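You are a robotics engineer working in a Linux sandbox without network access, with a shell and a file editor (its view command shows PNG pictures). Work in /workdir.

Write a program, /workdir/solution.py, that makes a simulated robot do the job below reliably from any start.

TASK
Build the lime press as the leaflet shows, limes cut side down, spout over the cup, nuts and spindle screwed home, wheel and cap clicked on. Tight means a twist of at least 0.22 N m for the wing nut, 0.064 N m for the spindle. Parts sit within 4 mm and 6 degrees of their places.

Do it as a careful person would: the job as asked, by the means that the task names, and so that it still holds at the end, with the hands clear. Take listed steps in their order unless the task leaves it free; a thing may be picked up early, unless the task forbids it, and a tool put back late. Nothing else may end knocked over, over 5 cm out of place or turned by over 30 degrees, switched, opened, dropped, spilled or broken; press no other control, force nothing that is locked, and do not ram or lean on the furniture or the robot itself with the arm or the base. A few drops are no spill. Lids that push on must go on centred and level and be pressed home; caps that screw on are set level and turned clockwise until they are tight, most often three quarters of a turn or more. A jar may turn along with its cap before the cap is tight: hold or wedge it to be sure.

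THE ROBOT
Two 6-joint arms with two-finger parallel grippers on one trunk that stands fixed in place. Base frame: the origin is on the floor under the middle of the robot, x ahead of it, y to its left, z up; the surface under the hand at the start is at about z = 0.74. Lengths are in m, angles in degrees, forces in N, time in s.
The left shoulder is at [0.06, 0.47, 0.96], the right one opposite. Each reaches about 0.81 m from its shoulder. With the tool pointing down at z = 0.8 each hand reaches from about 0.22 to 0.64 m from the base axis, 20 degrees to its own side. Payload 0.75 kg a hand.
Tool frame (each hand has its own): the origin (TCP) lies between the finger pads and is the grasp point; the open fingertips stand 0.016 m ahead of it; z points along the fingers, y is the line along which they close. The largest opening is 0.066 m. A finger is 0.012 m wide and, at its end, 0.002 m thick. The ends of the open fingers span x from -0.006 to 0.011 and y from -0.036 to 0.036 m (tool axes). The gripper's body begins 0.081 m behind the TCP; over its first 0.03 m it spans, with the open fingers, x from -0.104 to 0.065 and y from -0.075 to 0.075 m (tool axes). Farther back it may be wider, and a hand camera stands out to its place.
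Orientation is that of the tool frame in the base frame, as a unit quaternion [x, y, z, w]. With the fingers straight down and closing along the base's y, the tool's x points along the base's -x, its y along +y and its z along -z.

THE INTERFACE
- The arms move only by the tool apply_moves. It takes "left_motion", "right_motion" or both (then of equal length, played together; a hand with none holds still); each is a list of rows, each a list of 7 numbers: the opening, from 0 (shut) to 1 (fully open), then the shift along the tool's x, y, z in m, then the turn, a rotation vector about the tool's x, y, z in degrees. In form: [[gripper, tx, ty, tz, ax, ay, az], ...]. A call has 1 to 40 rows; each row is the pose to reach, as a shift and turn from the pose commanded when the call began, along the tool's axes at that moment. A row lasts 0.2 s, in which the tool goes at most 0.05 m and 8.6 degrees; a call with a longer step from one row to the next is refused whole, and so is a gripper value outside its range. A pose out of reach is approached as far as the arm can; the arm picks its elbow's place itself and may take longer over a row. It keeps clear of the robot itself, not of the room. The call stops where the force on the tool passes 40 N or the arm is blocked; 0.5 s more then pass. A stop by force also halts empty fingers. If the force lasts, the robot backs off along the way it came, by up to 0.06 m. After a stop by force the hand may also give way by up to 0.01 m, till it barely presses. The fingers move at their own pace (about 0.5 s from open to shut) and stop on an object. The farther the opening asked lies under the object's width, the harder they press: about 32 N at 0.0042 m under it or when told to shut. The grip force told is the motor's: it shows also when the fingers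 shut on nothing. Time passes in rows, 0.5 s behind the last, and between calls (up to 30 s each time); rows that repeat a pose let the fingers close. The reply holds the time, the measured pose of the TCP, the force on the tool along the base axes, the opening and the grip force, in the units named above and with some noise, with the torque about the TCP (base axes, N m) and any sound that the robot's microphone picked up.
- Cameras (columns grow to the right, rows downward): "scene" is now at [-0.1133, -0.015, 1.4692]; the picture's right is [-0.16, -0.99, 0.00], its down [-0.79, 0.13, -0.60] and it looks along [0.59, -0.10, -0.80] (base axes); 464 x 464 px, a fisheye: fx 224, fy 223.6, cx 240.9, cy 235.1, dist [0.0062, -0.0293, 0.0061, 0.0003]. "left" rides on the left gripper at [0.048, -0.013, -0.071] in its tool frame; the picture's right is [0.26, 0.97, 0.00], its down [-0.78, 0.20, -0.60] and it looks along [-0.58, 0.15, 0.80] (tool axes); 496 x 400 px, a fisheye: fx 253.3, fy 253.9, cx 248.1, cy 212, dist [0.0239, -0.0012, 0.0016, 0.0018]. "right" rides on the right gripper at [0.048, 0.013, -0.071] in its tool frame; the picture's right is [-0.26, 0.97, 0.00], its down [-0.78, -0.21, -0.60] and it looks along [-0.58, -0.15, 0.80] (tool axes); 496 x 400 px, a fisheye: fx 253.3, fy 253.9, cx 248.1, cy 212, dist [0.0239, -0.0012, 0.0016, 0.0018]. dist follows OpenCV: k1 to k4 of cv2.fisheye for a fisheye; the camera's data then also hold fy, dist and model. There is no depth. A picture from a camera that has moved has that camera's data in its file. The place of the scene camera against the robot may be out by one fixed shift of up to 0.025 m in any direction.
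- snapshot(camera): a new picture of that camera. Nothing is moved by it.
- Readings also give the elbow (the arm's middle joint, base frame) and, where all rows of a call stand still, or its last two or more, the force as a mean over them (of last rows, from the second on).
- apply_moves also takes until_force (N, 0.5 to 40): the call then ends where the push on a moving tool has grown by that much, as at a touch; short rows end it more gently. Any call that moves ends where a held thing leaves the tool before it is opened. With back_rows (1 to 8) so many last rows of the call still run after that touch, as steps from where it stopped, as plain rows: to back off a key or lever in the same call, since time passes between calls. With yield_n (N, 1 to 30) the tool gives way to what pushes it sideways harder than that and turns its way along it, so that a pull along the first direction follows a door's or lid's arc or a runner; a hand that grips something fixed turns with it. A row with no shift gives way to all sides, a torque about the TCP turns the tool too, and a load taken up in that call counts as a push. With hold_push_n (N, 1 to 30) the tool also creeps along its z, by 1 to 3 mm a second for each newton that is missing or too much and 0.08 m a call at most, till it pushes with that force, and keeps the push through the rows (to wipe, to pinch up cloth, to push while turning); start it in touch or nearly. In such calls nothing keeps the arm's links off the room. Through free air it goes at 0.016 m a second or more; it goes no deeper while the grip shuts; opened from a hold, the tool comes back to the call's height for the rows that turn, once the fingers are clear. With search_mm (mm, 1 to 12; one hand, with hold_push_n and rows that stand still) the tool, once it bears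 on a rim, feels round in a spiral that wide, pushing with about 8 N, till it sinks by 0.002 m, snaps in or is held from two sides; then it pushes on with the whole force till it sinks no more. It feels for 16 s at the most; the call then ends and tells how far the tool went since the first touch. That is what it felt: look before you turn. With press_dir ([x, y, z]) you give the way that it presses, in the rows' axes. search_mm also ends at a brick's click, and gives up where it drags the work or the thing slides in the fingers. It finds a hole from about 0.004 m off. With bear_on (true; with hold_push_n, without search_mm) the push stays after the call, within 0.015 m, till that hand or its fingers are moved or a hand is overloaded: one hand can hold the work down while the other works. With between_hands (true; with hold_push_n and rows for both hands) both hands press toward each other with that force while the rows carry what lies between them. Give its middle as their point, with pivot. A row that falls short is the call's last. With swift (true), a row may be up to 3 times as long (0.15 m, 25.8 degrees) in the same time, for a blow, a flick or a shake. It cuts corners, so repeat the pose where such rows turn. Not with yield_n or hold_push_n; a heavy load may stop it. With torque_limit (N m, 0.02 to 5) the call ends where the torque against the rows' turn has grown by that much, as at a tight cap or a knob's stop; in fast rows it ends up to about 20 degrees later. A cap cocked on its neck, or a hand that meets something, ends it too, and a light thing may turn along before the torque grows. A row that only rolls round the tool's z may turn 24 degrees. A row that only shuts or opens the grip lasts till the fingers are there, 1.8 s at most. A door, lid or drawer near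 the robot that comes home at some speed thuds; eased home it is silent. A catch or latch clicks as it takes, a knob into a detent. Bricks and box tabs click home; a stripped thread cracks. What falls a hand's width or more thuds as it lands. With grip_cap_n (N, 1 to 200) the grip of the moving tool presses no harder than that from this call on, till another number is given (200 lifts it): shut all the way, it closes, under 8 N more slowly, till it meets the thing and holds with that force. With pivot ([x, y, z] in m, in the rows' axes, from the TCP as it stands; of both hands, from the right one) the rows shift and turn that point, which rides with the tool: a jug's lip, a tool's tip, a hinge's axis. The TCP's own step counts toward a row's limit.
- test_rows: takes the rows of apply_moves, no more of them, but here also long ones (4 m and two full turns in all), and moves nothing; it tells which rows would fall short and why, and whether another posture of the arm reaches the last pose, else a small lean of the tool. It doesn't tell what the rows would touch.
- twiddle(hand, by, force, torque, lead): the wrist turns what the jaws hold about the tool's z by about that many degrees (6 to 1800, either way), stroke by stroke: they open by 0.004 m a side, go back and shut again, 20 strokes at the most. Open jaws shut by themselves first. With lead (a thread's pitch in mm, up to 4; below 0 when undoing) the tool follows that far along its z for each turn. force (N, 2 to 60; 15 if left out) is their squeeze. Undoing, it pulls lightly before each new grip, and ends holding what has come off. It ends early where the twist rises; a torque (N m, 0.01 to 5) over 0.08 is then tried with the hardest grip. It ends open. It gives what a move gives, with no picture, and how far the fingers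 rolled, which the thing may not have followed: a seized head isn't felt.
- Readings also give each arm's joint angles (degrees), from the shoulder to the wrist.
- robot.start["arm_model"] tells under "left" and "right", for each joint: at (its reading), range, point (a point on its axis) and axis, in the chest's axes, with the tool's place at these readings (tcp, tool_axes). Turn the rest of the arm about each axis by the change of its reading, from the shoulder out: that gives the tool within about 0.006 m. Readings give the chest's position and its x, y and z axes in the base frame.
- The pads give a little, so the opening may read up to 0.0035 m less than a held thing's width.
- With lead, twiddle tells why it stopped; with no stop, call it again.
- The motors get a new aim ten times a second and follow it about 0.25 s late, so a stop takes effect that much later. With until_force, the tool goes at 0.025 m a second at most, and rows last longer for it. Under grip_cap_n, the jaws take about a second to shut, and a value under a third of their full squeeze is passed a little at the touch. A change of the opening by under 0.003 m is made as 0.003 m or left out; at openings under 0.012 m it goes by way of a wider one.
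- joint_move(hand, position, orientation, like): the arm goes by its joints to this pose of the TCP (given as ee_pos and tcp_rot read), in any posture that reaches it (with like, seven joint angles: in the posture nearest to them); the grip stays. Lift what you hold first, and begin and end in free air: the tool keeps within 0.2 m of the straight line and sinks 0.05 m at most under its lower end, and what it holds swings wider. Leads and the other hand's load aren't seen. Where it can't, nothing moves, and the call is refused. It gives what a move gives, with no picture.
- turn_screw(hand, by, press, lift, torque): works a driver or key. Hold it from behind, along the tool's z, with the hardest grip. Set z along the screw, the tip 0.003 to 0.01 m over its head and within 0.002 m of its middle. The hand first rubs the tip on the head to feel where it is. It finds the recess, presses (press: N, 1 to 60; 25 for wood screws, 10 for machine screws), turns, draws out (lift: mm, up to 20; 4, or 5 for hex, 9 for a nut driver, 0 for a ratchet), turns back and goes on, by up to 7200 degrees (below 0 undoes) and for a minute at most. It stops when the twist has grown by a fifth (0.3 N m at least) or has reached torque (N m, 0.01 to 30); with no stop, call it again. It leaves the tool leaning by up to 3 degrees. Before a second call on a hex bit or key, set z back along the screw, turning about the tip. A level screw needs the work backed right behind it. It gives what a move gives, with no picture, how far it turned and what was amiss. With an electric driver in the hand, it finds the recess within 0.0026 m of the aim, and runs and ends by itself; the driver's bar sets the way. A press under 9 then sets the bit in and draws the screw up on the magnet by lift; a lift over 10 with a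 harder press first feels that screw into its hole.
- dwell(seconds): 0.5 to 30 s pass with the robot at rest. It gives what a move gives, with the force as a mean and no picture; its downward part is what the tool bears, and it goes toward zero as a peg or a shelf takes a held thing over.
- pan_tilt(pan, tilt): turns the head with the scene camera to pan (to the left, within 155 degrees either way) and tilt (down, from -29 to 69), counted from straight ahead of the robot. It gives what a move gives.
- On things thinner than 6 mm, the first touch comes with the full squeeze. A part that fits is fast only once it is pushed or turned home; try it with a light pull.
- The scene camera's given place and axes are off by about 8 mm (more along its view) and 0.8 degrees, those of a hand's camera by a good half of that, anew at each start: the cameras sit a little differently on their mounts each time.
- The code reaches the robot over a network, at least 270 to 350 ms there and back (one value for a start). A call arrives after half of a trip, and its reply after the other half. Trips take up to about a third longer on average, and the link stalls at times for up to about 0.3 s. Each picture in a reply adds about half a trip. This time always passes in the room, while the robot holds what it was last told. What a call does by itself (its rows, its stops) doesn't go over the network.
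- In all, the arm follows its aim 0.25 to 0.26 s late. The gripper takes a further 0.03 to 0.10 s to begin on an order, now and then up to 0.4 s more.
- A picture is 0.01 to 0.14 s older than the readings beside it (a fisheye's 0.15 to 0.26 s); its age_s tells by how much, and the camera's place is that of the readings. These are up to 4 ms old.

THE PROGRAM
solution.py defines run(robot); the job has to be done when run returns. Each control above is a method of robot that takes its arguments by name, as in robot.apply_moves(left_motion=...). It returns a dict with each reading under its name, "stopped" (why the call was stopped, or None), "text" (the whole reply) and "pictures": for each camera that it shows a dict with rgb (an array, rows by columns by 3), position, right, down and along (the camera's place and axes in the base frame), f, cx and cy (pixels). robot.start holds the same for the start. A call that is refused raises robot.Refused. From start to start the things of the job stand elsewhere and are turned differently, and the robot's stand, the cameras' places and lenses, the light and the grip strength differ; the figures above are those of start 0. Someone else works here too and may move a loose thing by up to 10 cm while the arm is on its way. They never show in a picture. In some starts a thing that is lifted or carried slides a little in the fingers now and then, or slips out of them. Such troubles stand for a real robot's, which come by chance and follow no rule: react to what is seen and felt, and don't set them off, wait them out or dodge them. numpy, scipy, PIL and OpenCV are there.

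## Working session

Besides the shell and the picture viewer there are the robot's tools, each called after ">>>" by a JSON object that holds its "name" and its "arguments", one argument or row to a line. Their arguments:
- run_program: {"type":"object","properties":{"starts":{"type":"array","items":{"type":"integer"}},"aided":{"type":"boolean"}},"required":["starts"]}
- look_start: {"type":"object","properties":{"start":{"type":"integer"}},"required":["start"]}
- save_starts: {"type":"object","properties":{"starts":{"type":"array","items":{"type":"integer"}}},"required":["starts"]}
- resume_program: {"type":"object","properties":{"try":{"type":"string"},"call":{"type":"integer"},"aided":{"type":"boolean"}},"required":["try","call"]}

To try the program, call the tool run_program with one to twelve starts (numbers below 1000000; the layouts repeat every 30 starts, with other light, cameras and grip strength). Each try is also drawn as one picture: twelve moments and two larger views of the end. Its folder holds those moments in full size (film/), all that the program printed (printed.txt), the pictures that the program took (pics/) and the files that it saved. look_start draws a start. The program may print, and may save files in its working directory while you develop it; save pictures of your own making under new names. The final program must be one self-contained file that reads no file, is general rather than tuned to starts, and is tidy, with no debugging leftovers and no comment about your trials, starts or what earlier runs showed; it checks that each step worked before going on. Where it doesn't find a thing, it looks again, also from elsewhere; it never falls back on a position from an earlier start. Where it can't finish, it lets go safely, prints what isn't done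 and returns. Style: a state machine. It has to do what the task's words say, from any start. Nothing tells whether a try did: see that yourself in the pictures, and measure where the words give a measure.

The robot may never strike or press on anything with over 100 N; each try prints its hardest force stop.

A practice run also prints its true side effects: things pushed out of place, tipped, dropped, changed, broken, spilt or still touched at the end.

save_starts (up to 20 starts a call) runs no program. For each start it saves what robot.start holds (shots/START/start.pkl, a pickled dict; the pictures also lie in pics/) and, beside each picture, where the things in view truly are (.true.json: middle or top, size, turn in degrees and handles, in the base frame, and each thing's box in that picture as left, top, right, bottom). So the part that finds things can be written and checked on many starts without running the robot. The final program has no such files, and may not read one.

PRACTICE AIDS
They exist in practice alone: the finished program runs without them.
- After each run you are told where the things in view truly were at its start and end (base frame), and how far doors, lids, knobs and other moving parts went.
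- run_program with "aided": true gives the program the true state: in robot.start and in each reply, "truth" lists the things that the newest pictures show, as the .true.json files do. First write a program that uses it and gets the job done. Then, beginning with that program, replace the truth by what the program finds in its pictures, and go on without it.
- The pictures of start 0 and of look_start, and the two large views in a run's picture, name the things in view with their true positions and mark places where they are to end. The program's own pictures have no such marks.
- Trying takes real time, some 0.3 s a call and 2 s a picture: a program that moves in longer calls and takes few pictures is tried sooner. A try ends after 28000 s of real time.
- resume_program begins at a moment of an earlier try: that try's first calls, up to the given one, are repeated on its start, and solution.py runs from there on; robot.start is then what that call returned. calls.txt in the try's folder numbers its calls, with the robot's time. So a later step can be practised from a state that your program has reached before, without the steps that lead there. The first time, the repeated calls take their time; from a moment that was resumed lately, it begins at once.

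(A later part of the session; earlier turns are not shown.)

```bash
cd /workdir && cat src/00_head.py src/10_arm.py src/55_grasps.py src/16_parts.py
```

```text
"""Builds the lime screw press with two arms and their hand cameras."""
import itertools
from collections import Counter
from dataclasses import dataclass
from functools import cached_property

import cv2
import numpy as np
from scipy.optimize import linear_sum_assignment
from scipy.spatial.transform import Rotation

MM = 0.001
DEG = np.pi / 180
TABLE = 0.74
X, Y, Z = np.eye(3)


class Failed(Exception):
    """A step did not work out."""


class Lost(Failed):
    """A thing is not where it was thought to be."""

    def __init__(self, thing):
        super().__init__(f"the {thing.name} isn't where it should be")
        self.thing = thing


# ---------------------------------------------------------------- geometry

def turn(axis, angle):
    """Rotation matrices about an axis; the angle may be an array."""
    angle = np.asarray(angle, float)[..., None, None]
    k = np.cross(np.eye(3), unit(np.asarray(axis, float)))
    return np.eye(3) + np.sin(angle) * k + (1 - np.cos(angle)) * (k @ k)


def pose(place=(0, 0, 0), axes=np.eye(3)):
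    place = np.asarray(place, float)
    out = np.zeros(np.broadcast_shapes(place.shape[:-1], axes.shape[:-2]) + (4, 4))
    out[..., :3, :3], out[..., :3, 3], out[..., 3, 3] = axes, place, 1
    return out


def inverse(frame):
    back = np.swapaxes(frame[..., :3, :3], -1, -2)
    return pose(-(back @ frame[..., :3, 3:])[..., 0], back)


def carry(frame, points):
    """Points given in a frame, in the frame's parent."""
    points = np.asarray(points, float)
    moved = np.atleast_2d(points) @ np.swapaxes(frame[..., :3, :3], -1, -2) + frame[..., None, :3, 3]
    return moved[..., 0, :] if points.ndim == 1 else moved


def shifted(frame, by):
    return pose(frame[..., :3, 3] + by, frame[..., :3, :3])


def twist(step):
    """The pose of a shift and a rotation vector."""
    return pose(step[:3], cv2.Rodrigues(np.array(step[3:], float))[0])


def rotation_vector(axes):
    return Rotation.from_matrix(axes).as_rotvec()


def length(vector):
    return np.linalg.norm(vector, axis=-1)


def unit(vector):
    return vector / (length(vector)[..., None] + 1e-12)


def wrap(angle):
    return (angle + np.pi) % (2 * np.pi) - np.pi


def bearing(vector):
    return np.arctan2(vector[..., 1], vector[..., 0])


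def angle_between(a, b):
    return np.arccos(np.clip((unit(a) * unit(b)).sum(-1), -1, 1))


def swung(axes, toward):
    """The axes turned by the least angle that brings their z into a direction."""
    pivot = np.cross(axes[:, 2], unit(toward))
    return turn(pivot, angle_between(axes[:, 2], toward)) @ axes


def pointing_down(yaw=0.0, lean=0.0, roll=0.0):
    """Tool axes with the fingers down, the tips leaning toward the yaw direction."""
    return turn(Z, yaw) @ turn(Y, -np.asarray(lean)) @ turn(X, roll) @ np.diag([-1.0, 1.0, -1.0])


def between(start, end, step=0.025, angle=5 * DEG):
    """Poses along the straight way from start (left out) to end."""
    way = end[:3, 3] - start[:3, 3]
    spin = rotation_vector(start[:3, :3].T @ end[:3, :3])
    count = int(np.ceil(max(length(way) / step, length(spin) / angle, 1)))
    share = np.arange(1, count + 1)[:, None] / count
    return pose(start[:3, 3] + share * way, start[:3, :3] @ Rotation.from_rotvec(share * spin).as_matrix())


def robust_fit(misses, start, sigma, scale, rounds=3):
    """Gauss-Newton with Cauchy weights; sigma is each unknown's spread about zero."""
    x = np.array(start, float)
    for _ in range(rounds):
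        miss = misses(x)
        slope = np.array([(misses(x + step) - miss) / 1e-3 for step in np.diag(sigma * 1e-3)]).T
        weighted = slope.T / (1 + (miss / scale) ** 2)
        normal = weighted @ slope + np.eye(len(x))
        x -= sigma * np.linalg.solve(normal, weighted @ miss + x / sigma)
    return x


# ---------------------------------------------------------------- arms

UPPER_ARM = np.array([0.05955, 0, 0.3])
FOREARM = 0.3
HAND = 0.1997
FULL_OPENING = 0.066
JOINT_LOW = np.array([-120, -100, 22, -130, 6, -170]) * DEG
JOINT_HIGH = np.array([120, 68, 172, 130, 122, 170]) * DEG
WRIST_REACH = 0.585
BEARING = 9


def chain(shoulder, q):
    """Elbow, wrist, joint axes and tool pose for joint angles q (..., 6)."""
    q = np.moveaxis(np.asarray(q), -1, 0)
    waist = turn(Z, q[0])
    elbow = shoulder + waist @ turn(Y, q[1]) @ UPPER_ARM
    fore = waist @ turn(Y, q[1] + q[2])
    wrist = elbow + FOREARM * fore[..., 2]
    rolled = fore @ turn(Z, q[3])
    tool = rolled @ turn(Y, q[4]) @ turn(Z, q[5])
    axes = np.stack([waist[..., 2], waist[..., 1], waist[..., 1],
                     fore[..., 2], rolled[..., 1], tool[..., 2]], -2)
    return elbow, wrist, axes, pose(wrist + HAND * tool[..., 2], tool)


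def joints_for(shoulder, tool):
    """Joint angles for tool poses, with the elbow up and the wrist bent down; NaN where they are out of reach."""
    wrist = tool[..., :3, 3] - HAND * tool[..., :3, 2] - shoulder
    upper, bend = length(UPPER_ARM), np.arctan2(UPPER_ARM[0], UPPER_ARM[2])
    cosine = (length(wrist) ** 2 - upper ** 2 - FOREARM ** 2) / (2 * upper * FOREARM)
    fold = np.arccos(np.where(np.abs(cosine) <= 1, cosine, np.nan))
    waist = bearing(wrist)
    lift = (np.arctan2(length(wrist[..., :2]), wrist[..., 2]) - bend
            - np.arctan2(FOREARM * np.sin(fold), upper + FOREARM * np.cos(fold)))
    m = np.swapaxes(turn(Z, waist) @ turn(Y, lift + fold + bend), -1, -2) @ tool[..., :3, :3]
    return np.stack([waist, lift, fold + bend, np.arctan2(m[..., 1, 2], m[..., 0, 2]),
                     np.arccos(np.clip(m[..., 2, 2], -1, 1)), np.arctan2(m[..., 2, 1], -m[..., 2, 0])], -1)


def joint_margin(q):
    """Angle left to the nearest joint limit, the stretched elbow or the straight wrist."""
    return np.nan_to_num(np.minimum(q - JOINT_LOW, JOINT_HIGH - q).min(-1), nan=-1)


def jacobian(shoulder, q):
    elbow, wrist, axes, tool = chain(shoulder, q)
    pivots = np.array([shoulder, shoulder, elbow, wrist, wrist, wrist])
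    return np.hstack([np.cross(axes, tool[:3, 3] - pivots), axes]).T


def weight_torques(shoulder, q):
    """Rough torque of the arm's own weight about each joint."""
    elbow, wrist, axes, tool = chain(shoulder, q)
    hand = wrist + 0.1 * tool[..., :3, 2]
    at_wrist = 6.0 * (hand - wrist)
    at_elbow = 6.0 * (hand - elbow) + 4.4 * (wrist - elbow)
    at_shoulder = at_elbow + 17.0 * (elbow - shoulder)
    levers = np.stack([at_shoulder, at_shoulder, at_elbow, at_wrist, at_wrist, at_wrist], -2)
    return (axes * np.cross(levers, -Z)).sum(-1)


class Arm:
    """One arm. Poses are true ones: the motors' offsets and their friction are allowed for."""

    def __init__(self, robot, side):
        self.robot, self.side = robot, side
        self.sign = 1 if side == "left" else -1
        self.shoulder = np.array(robot.start["chest position"]) + [0.06, 0.47 * self.sign, 0]
        self.reading_signs = np.array([-self.sign, 1, 1, -self.sign, 1, -self.sign])
        self.offset, self.sag = np.zeros(6), np.zeros(6)
        self.take_reading(robot.start)
        picture = robot.start["pictures"][side]
        self.mount = inverse(self.tool) @ given_camera(picture)
        self.aim = self.motor.copy()
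        self.wanted = self.motor.copy()
        self.heading = np.zeros(6)
        self.learnt_lag = np.zeros((2, 6))
        self.grip = 1.0

    def take_reading(self, reply):
        """Merges the joint, elbow and tool readings into the motors' angles."""
        self.reply = reply
        read = {name: np.array(reply[f"{self.side}_{name}"])
                for name in ("joint angles", "ee_pos", "tcp_rot", "elbow", "opening", "grip_force", "contact_force")}
        q = np.delete(read["joint angles"], 2) * DEG * self.reading_signs
        elbow, _, axes, tool = chain(self.shoulder, q)
        spin = rotation_vector(Rotation.from_quat(read["tcp_rot"]).as_matrix() @ tool[:3, :3].T)
        elbow_slope = np.cross(axes, elbow - self.shoulder).T * [1, 1, 0, 0, 0, 0]
        slope = np.vstack([jacobian(self.shoulder, q), elbow_slope, np.eye(6)])
        miss = np.concatenate([read["ee_pos"] - tool[:3, 3], spin, read["elbow"] - elbow, np.zeros(6)])
        noise = np.repeat([0.1 * MM, 0.05 * DEG, 0.2 * MM, 0.04 * DEG, 0.04 * DEG], 3)
        self.motor = q + np.linalg.lstsq(slope / noise[:, None], miss / noise, rcond=None)[0]
        self.opening, self.squeeze = float(read["opening"]), float(read["grip_force"])
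        self.force = read["contact_force"]

    def true_angles(self, motor):
        return motor + self.offset + self.sag * weight_torques(self.shoulder, motor)

    def motor_angles(self, q):
        return q - self.offset - self.sag * weight_torques(self.shoulder, q - self.offset)

    def tool_at(self, q):
        return chain(self.shoulder, q)[3]

    @property
    def q(self):
        return self.true_angles(self.motor)

    @property
    def tool(self):
        return self.tool_at(self.q)

    def solve(self, tool):
        return joints_for(self.shoulder, tool)

    def lag(self, motor, heading):
        """How far the joints stay from their aim after moving the given way."""
        load = weight_torques(self.shoulder, motor)
        bias = np.array([0, 0.35 + 0.105 * load[1], 0.12 * load[2], 0.05, 0.12, 0]) * DEG
        width = np.array([0.15, 0.55 + 0.02 * load[1], 0.45, 0.2, 0.25, 0.15]) * DEG
        return bias + self.learnt_lag[0] - heading * (width + self.learnt_lag[1])

    def send(self, aims, **options):
        """Plays motor aims as rows; returns why the robot stopped, or None."""
        tools = self.tool_at(np.array([self.aim, *aims]))
        steps = np.concatenate([between(a, b, 0.048, 8.4 * DEG) for a, b in zip(tools, tools[1:])])
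        start = tools[0]
        for first in range(0, len(steps), 40):
            chunk = steps[first:first + 40]
            self.take_reading(self.robot.apply_moves(**{f"{self.side}_motion": self.rows(start, chunk)}, **options))
            start = chunk[-1]
            if self.reply["stopped"]:
                self.lose_aim()
                return self.reply["stopped"]
        self.aim = aims[-1]
        return None

    def rows(self, start, tools):
        steps = inverse(start) @ tools
        turns = rotation_vector(steps[:, :3, :3]) / DEG
        return np.column_stack([np.full(len(steps), self.grip), steps[:, :3, 3], turns]).tolist()

    def lose_aim(self):
        """After a stop the robot aims at about where it is."""
        self.wanted = self.motor.copy()
        self.heading = np.zeros(6)
        self.aim = self.motor - self.lag(self.motor, self.heading)

    def aims_for(self, path):
        """Motor aims that make the joints pass through the true angles of a path."""
        aims = []
        for motor in self.motor_angles(np.asarray(path)):
            self.heading = np.clip(self.heading + (motor - self.wanted) / (0.05 * DEG), -1, 1)
            self.wanted = motor
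            aims.append(motor - self.lag(motor, self.heading))
        return aims

    def follow(self, path, rest=1, free=True, **options):
        """Moves through true joint angles. In free air the lag at the end is learnt."""
        aims = self.aims_for(path)
        stopped = self.send(aims + aims[-1:] * rest, **options)
        if free and rest and not stopped and self.force[2] < BEARING:
            self.learn_lag()
        return stopped

    def learn_lag(self):
        miss = np.clip(self.motor - self.wanted, -0.6 * DEG, 0.6 * DEG)
        self.learnt_lag += [0.3 * miss, -0.05 * miss * self.heading]
        self.learnt_lag = np.clip(self.learnt_lag, [[-1.5 * DEG], [-0.15 * DEG]], [[1.5 * DEG], [0.4 * DEG]])
        self.wanted = self.motor.copy()

    def line(self, goal, step=0.02):
        """True joint angles along the straight way to a tool pose."""
        path = self.solve(between(self.tool_at(self.true_angles(self.wanted)), goal, step))
        if joint_margin(path).min() < -3 * DEG:
            raise Failed(f"the {self.side} arm can't reach")
        return path

    def jump(self, q):
        """Goes by the joints to true angles; afterwards the aim is known exactly."""
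        self.wanted = self.motor_angles(q)
        self.heading = np.zeros(6)
        aim = self.wanted - self.lag(self.wanted, self.heading)
        tool = self.tool_at(aim)
        like = np.insert(aim * self.reading_signs / DEG, 2, 0)
        self.take_reading(self.robot.joint_move(
            hand=self.side, position=tool[:3, 3].tolist(),
            orientation=Rotation.from_matrix(tool[:3, :3]).as_quat().tolist(), like=like.tolist()))
        self.aim, self.wanted = aim, self.motor.copy()

    def roll(self, angle, step, **options):
        """Turns the hand about its own axis alone; returns why the robot stopped, or None."""
        angles = np.linspace(0, angle, int(abs(angle) / step) + 2)[1:]
        rows = [[self.grip, 0, 0, 0, 0, 0, float(angle / DEG)] for angle in angles]
        self.take_reading(self.robot.apply_moves(**{f"{self.side}_motion": rows}, **options))
        self.aim, self.wanted = (joints + [0, 0, 0, 0, 0, angle] for joints in (self.aim, self.wanted))
        if self.reply["stopped"]:
            self.lose_aim()
        return self.reply["stopped"]

    def set_opening(self, width, rest=2, **options):
        self.grip = float(np.clip(width / FULL_OPENING, 0, 1))
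        self.send([self.aim] * rest, **options)

    def look(self):
        return View(self.robot.snapshot(camera=self.side)["pictures"][self.side], self)


# ---------------------------------------------------------------- grasps and seats

PAD_MIDDLE, FINGER_END = 3.2, 16
SLIGHT = (0, -10, 10, -20, 20, -30, 30, -40, 40, 50)
SIDEWAYS = tuple(sign * lean for lean in (50, 70, 90, 110, 130) for sign in (-1, 1))
ALL_ROUND = (0, -15, 15, -30, 30, -40, 40, -60, 60, *SIDEWAYS)


@dataclass(eq=False)
class Grasp:
    """The tool's pose in a part's frame, the width between the pads, the cost of using the grasp at all and the
    cost of seating the part with it."""
    tool: np.ndarray
    width: float
    cost: float
    seating: float


def pinches(at, width, depth, leans, seating=30, yaws=(0,), cost=0.0, roll=0, pad=PAD_MIDDLE):
    """Grasps about a point of a part (mm), the fingertips a depth beyond it; the part can be seated with those
    that lean no more than the given angle."""
    return [Grasp(pose(axes=turn(Z, yaw * DEG))
                  @ pose(np.array(at) * MM, turn(Y, roll * DEG) @ turn(Z, np.sign(roll) * np.pi / 2)
                         @ pointing_down(0, lean * DEG))
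                  @ pose(np.array([-pad, 0, depth - FINGER_END]) * MM),
                  width * MM, cost, (lean / 25) ** 2 if abs(lean) <= seating else np.inf)
            for lean in leans for yaw in yaws]


def wall_pinches(radius, height, width, depth, yaws):
    return [grasp for side in (1, -1) for grasp in pinches(
        (0, side * radius, height), width, depth, SLIGHT, yaws=[yaw - side * 90 for yaw in yaws])]


def end_pinches(height, depth):
    """Grasps of a lying part by its two end faces."""
    flipped = pose(axes=turn(Z, np.pi))
    grasps = pinches((0, 0, height / 2), height, depth, (0, -20, 20, -40, 40), -1, cost=1, roll=90)
    return grasps + [Grasp(grasp.tool @ pose((PAD_MIDDLE * MM, 0, 0)) @ flipped @ pose((-PAD_MIDDLE * MM, 0, 0)),
                           grasp.width, grasp.cost, np.inf) for grasp in grasps]


GRASPS = {
    "cup": pinches((0, 0, 32), 50.5, 6, ALL_ROUND),
    "strainer": pinches((0, 0, 18), 55, 5.5, SLIGHT),
    "pan": wall_pinches(74.5, 22, 2.7, 8, range(40, 321, 20)),
    "ring": wall_pinches(57.5, 41, 3.5, 10, [0]),
    "sieve": pinches((0, 0, 16), 11, 8, SLIGHT),
    "lime": pinches((0, 0, 7), 44, 3, (0, -12, 12, -25, 25, -38, 38, 50)),
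    "plate": pinches((0, 0, 27), 23, 9, SLIGHT),
    "sleeve": (pinches((0, 0, 39), 17.8, 8, SLIGHT, 10) + pinches((0, 0, 36), 17.8, 4, ALL_ROUND[5:], -1)
               + pinches((0, 0, 14), 17.8, 4, SIDEWAYS, -1) + end_pinches(50, 6)),
    "crossbar": pinches((0, 0, 9), 30, 6, SLIGHT, 10, [90]),
    "washer": pinches((0, 0, 1.5), 21.2, 1.5, SLIGHT[:7], 10),
    "nut": (pinches((0, 0, 6.5), 16.9, 4.5, SLIGHT[:7], 0, [90], pad=1) + pinches((0, 0, 16), 39, 4, ALL_ROUND, -1)
            + end_pinches(11.3, 5)),
    "spindle": (pinches((0, 0, 77), 9.2, 10, [0], pad=1) + pinches((0, 0, 53.5), 28, 5, ALL_ROUND[3:], 50)
                + pinches((0, 0, 76), 9.2, 5, SIDEWAYS, -1, cost=1.5)
                + pinches((0, 0, 30), 13.8, 5, SIDEWAYS, -1, cost=1) + pinches((0, 0, 12), 13.8, 4, SIDEWAYS, -1, cost=2)),
    "wheel": pinches((0, 0, 8), 55.8, 5, SLIGHT, 10),
    "cap": pinches((0, 0, 9), 17.6, 5, ALL_ROUND, 10),
}


def is_free(grasp, kind):
    """Whether nothing of a part but the place that is gripped comes against the fingers."""
    x, y, z = carry(inverse(grasp.tool), kind.points).T / MM
    back = FINGER_END - z
    beside = (back > 0) & (x > -1.3 - 0.38 * back) & (x < 9 + 0.27 * back) & (np.abs(y) < grasp.width / MM / 2 + 25)
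    return (np.abs(y) - 0.1 * back)[beside].max() < grasp.width / MM / 2 + 1.2


GRASPS = {name: [grasp for grasp in grasps if is_free(grasp, KINDS[name])] for name, grasps in GRASPS.items()}


def symmetries(name):
    """The turns of a part's frame that leave the part as it is."""
    count = {"base": 1, "pan": 1, "crossbar": 2, "nut": 2}.get(name, 24)
    return pose(axes=turn(Z, np.arange(count) * 2 * np.pi / count))


@dataclass(eq=False)
class Seat:
    """Where a part belongs (mm, in the base's frame), how far above that it begins to go in, its play there, how
    far above its place it is let go, and the part that it goes into, if that isn't the base."""
    name: str
    place: tuple
    entry: float
    play: float
    release: float = 0
    guide: str = None

    def on(self, base):
        return base.frame @ pose(np.array(self.place) * MM)


POSTS = (-POST_SPAN, POST_SPAN)
SEATS = [Seat("cup", (CUP_AHEAD, 0, 15), 4, 1.5), Seat("strainer", (CUP_AHEAD, 0, 44), 11, 2, guide="cup"),
         Seat("pan", (0, 0, 66), 6, 1.2), Seat("ring", (0, 0, 76), 7, 1.6, guide="pan"),
         Seat("sieve", (0, 0, 76), 50, 1.8, guide="ring"),
         *[Seat("lime", turn(Z, yaw * DEG) @ (30, 0, 80), 8, 2, 2, "ring") for yaw in (0, 120, 240)],
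         Seat("plate", (0, 0, 105.6), 20.4, 1.8, guide="ring"),
         *[Seat("sleeve", (0, y, 112), 83, 0.8) for y in POSTS], Seat("crossbar", (0, 0, 162), 33, 0.9),
         *[Seat("washer", (0, y, 178), 17, 0.8, 2) for y in POSTS],
         *[Seat("nut", (0, y, 181), 14, 0.8, 10) for y in POSTS],
         Seat("spindle", (0, 0, 140), 42, 1.2, 36, "crossbar"), Seat("wheel", (0, 0, 201), 27, 0.8, guide="spindle"),
         Seat("cap", (0, 0, 217), 11, 0.8, guide="spindle")]


# ---------------------------------------------------------------- the parts, in mm, each as it stands when built in

POST_SPAN, CUP_AHEAD = 93.8, 111.5
WING = [(8.0, 1.5), (17.9, 8.2), (19.6, 16.9), (15.7, 23.0), (11.1, 21.0), (8.0, 12.0)]
FLAT = np.array([[0, 0, 1.0], [1, 0, 0], [0, 1, 0]])

BASE_OUTLINE = [(-65.6, -112.4), (35, -112.4), (149.6, -39.4), (149.6, 39.4), (35, 112.4), (-65.6, 112.4)]
DOME = [(22.4 * abs(np.cos(a)) ** 0.92, 25.6 * np.sin(a) ** 0.92) for a in np.linspace(0, np.pi / 2, 12)]
SPOUT = [block((75, 103), ys, zs) for ys, zs in (((-13.7, 13.7), (7, 10)), ((-13.7, -11.6), (10, 23)),
                                                 ((11.6, 13.7), (10, 23)))]
STUDS = [lathe([(2.4, 10), (2.4, 15.5), (0, 15.5)], turn(Z, yaw * DEG) @ (63.3, 0, 0)) for yaw in range(30, 360, 60)]


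class Kind(Shape):
    """A kind of thing: its colour, the height of its plainest outline, the sweep of turns in which it looks
    different when upright, and the other ways it may lie, each as a tilt and a spin about its axis."""

    def __init__(self, colour, level, sweep, *lofts, rests=(), spacing=2.5):
        super().__init__(*lofts, spacing=spacing * MM)
        self.colour, self.level, self.sweep = colour, level * MM, sweep * DEG
        self.rests = [turn(Y, tilt * DEG) @ turn(Z, spin * DEG) for tilt, spin in ((0, 0), *rests)]

    def resting(self, axes, place, support=TABLE):
        """The frame with these axes that lies on a level support, its middle over a place."""
        middle = axes @ self.middle
        return pose((*(place[:2] - middle[:2]), support - (self.corners @ axes[2]).min()), axes)


KINDS = {
    "base": Kind("green", 16, 360, slab(rounded(BASE_OUTLINE, 25), 5, 12.3),
                 lathe([(0, 15), (46.8, 15), (46.8, 72), (41, 72), (41, 66), (0, 66)]),
                 tube(24.5, 29, 15, 19, (CUP_AHEAD, 0, 0)), block((0, 5), (0, 5), (0, 5)),
                 *[lathe([(0, 15), (8.65, 15), (8.65, 112), (3.75, 112), (3.75, 195), (0, 195)], (0, y, 0))
                   for y in (-POST_SPAN, POST_SPAN)], spacing=3),
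    "leaflet": Kind("paper", 8, 70, slab([(0, 0), (195, 0), (135, 265), (1, 4)], -210, 210, turn(X, np.pi / 2)),
                    spacing=5),
    "rack": Kind("wood", 8, 360, block((-55, 55), (-140, 140), (0, 8)), tube(7.5, 15.5, 8, 40, (24, 110, 0)),
                 *[lathe([(0, 8), (3.2, 8), (3.2, 22), (0, 22)], (25, y, 0)) for y in (0, 50)],
                 *[block((-46, -6), (y - 4, y + 4), (8, 16)) for y in (-18, -60)], spacing=3),
    "board": Kind("white", 8, 180, block((-38, 38), (-95, 95), (0, 8)), spacing=3),
    "pan": Kind("steel", 28, 0, lathe([(0, 0), (40, 0), (40, 7), (75.8, 7), (75.8, 9.8), (0, 9.8)]),
                open_tube(73.1, 75.8, 9.8, 28, 9.1), *SPOUT, *STUDS, spacing=3),
    "ring": Kind("steel", 50, 0, tube(55.8, 59.2, 0, 50), spacing=3),
    "plate": Kind("green", 4, 0, lathe([(0, 0), (53.6, 0), (53.6, 5.5), (15.7, 5.8), (11.8, 12), (11.3, 39), (0, 39)])),
    "sieve": Kind("brass", 4, 0, lathe([(0, 0), (53.8, 0), (53.8, 3.5), (5.5, 3.5), (5.5, 24), (0, 24)])),
    "crossbar": Kind("green", 16, 180, block((-15, 15), (-110, 110), (0, 16)), tube(7.6, 14.1, 16, 19.7),
                     *[tube(4.69, 4.7, 16, 16.01, (0, y, 0)) for y in (-POST_SPAN, POST_SPAN)]),
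    "lime": Kind("lime", 8, 0, lathe([(0, 0), *DOME]), spacing=2),
    "wheel": Kind("black", 16, 0, tube(20.9, 27.9, 1, 14.5), tube(5.4, 11, 0, 16), spacing=2),
    "strainer": Kind("black", 28, 0, lathe([(15, 0), (16, 0), (21, 11), (27.5, 11), (27.5, 23), (26, 23),
                                            (26, 12.3), (20.2, 12.3), (15, 0)]), spacing=2),
    "cup": Kind("steel", 40, 0, lathe([(0, 0), (22.8, 0), (25.8, 40), (24.8, 40), (21.8, 1.5), (0, 1.5)]), spacing=2),
    "cap": Kind("red", 16, 0, lathe([(5.2, 0), (8.8, 0), (8.8, 13.3), (5, 17.8), (0, 17.8)]), spacing=1),
    "sleeve": Kind("brass", 50, 0, tube(4.4, 8.9, 0, 50), rests=[(90, 0)], spacing=1.5),
    "washer": Kind("steel", 16, 0, tube(4.4, 10.6, 0, 3), spacing=1),
    "spindle": Kind("steel", 16, 0, lathe([(0, 0), (3.6, 0), (6.9, 3.7), (6.9, 46), (14, 46), (14, 61), (4.6, 61),
                                           (4.6, 88), (0, 88)]), rests=[(85, 0)], spacing=1.5),
    "nut": Kind("steel", 16, 180, tube(4.3, 8.45, 0, 11.3), slab(WING, -1.7, 1.7, FLAT),
                slab(WING, -1.7, 1.7, turn(Z, np.pi) @ FLAT), rests=[(90, 0)], spacing=1),
}
COUNTS = {"lime": 3, "sleeve": 2, "washer": 2, "nut": 2}
FIXTURES = ("leaflet", "rack", "board")


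@dataclass(eq=False)
class Thing:
    name: str
    frame: np.ndarray
    score: float = 0.0
    seat: object = None

    @property
    def kind(self):
        return KINDS[self.name]

    @property
    def middle(self):
        return carry(self.frame, self.kind.middle)

    @property
    def points(self):
        return carry(self.frame, self.kind.points)
```

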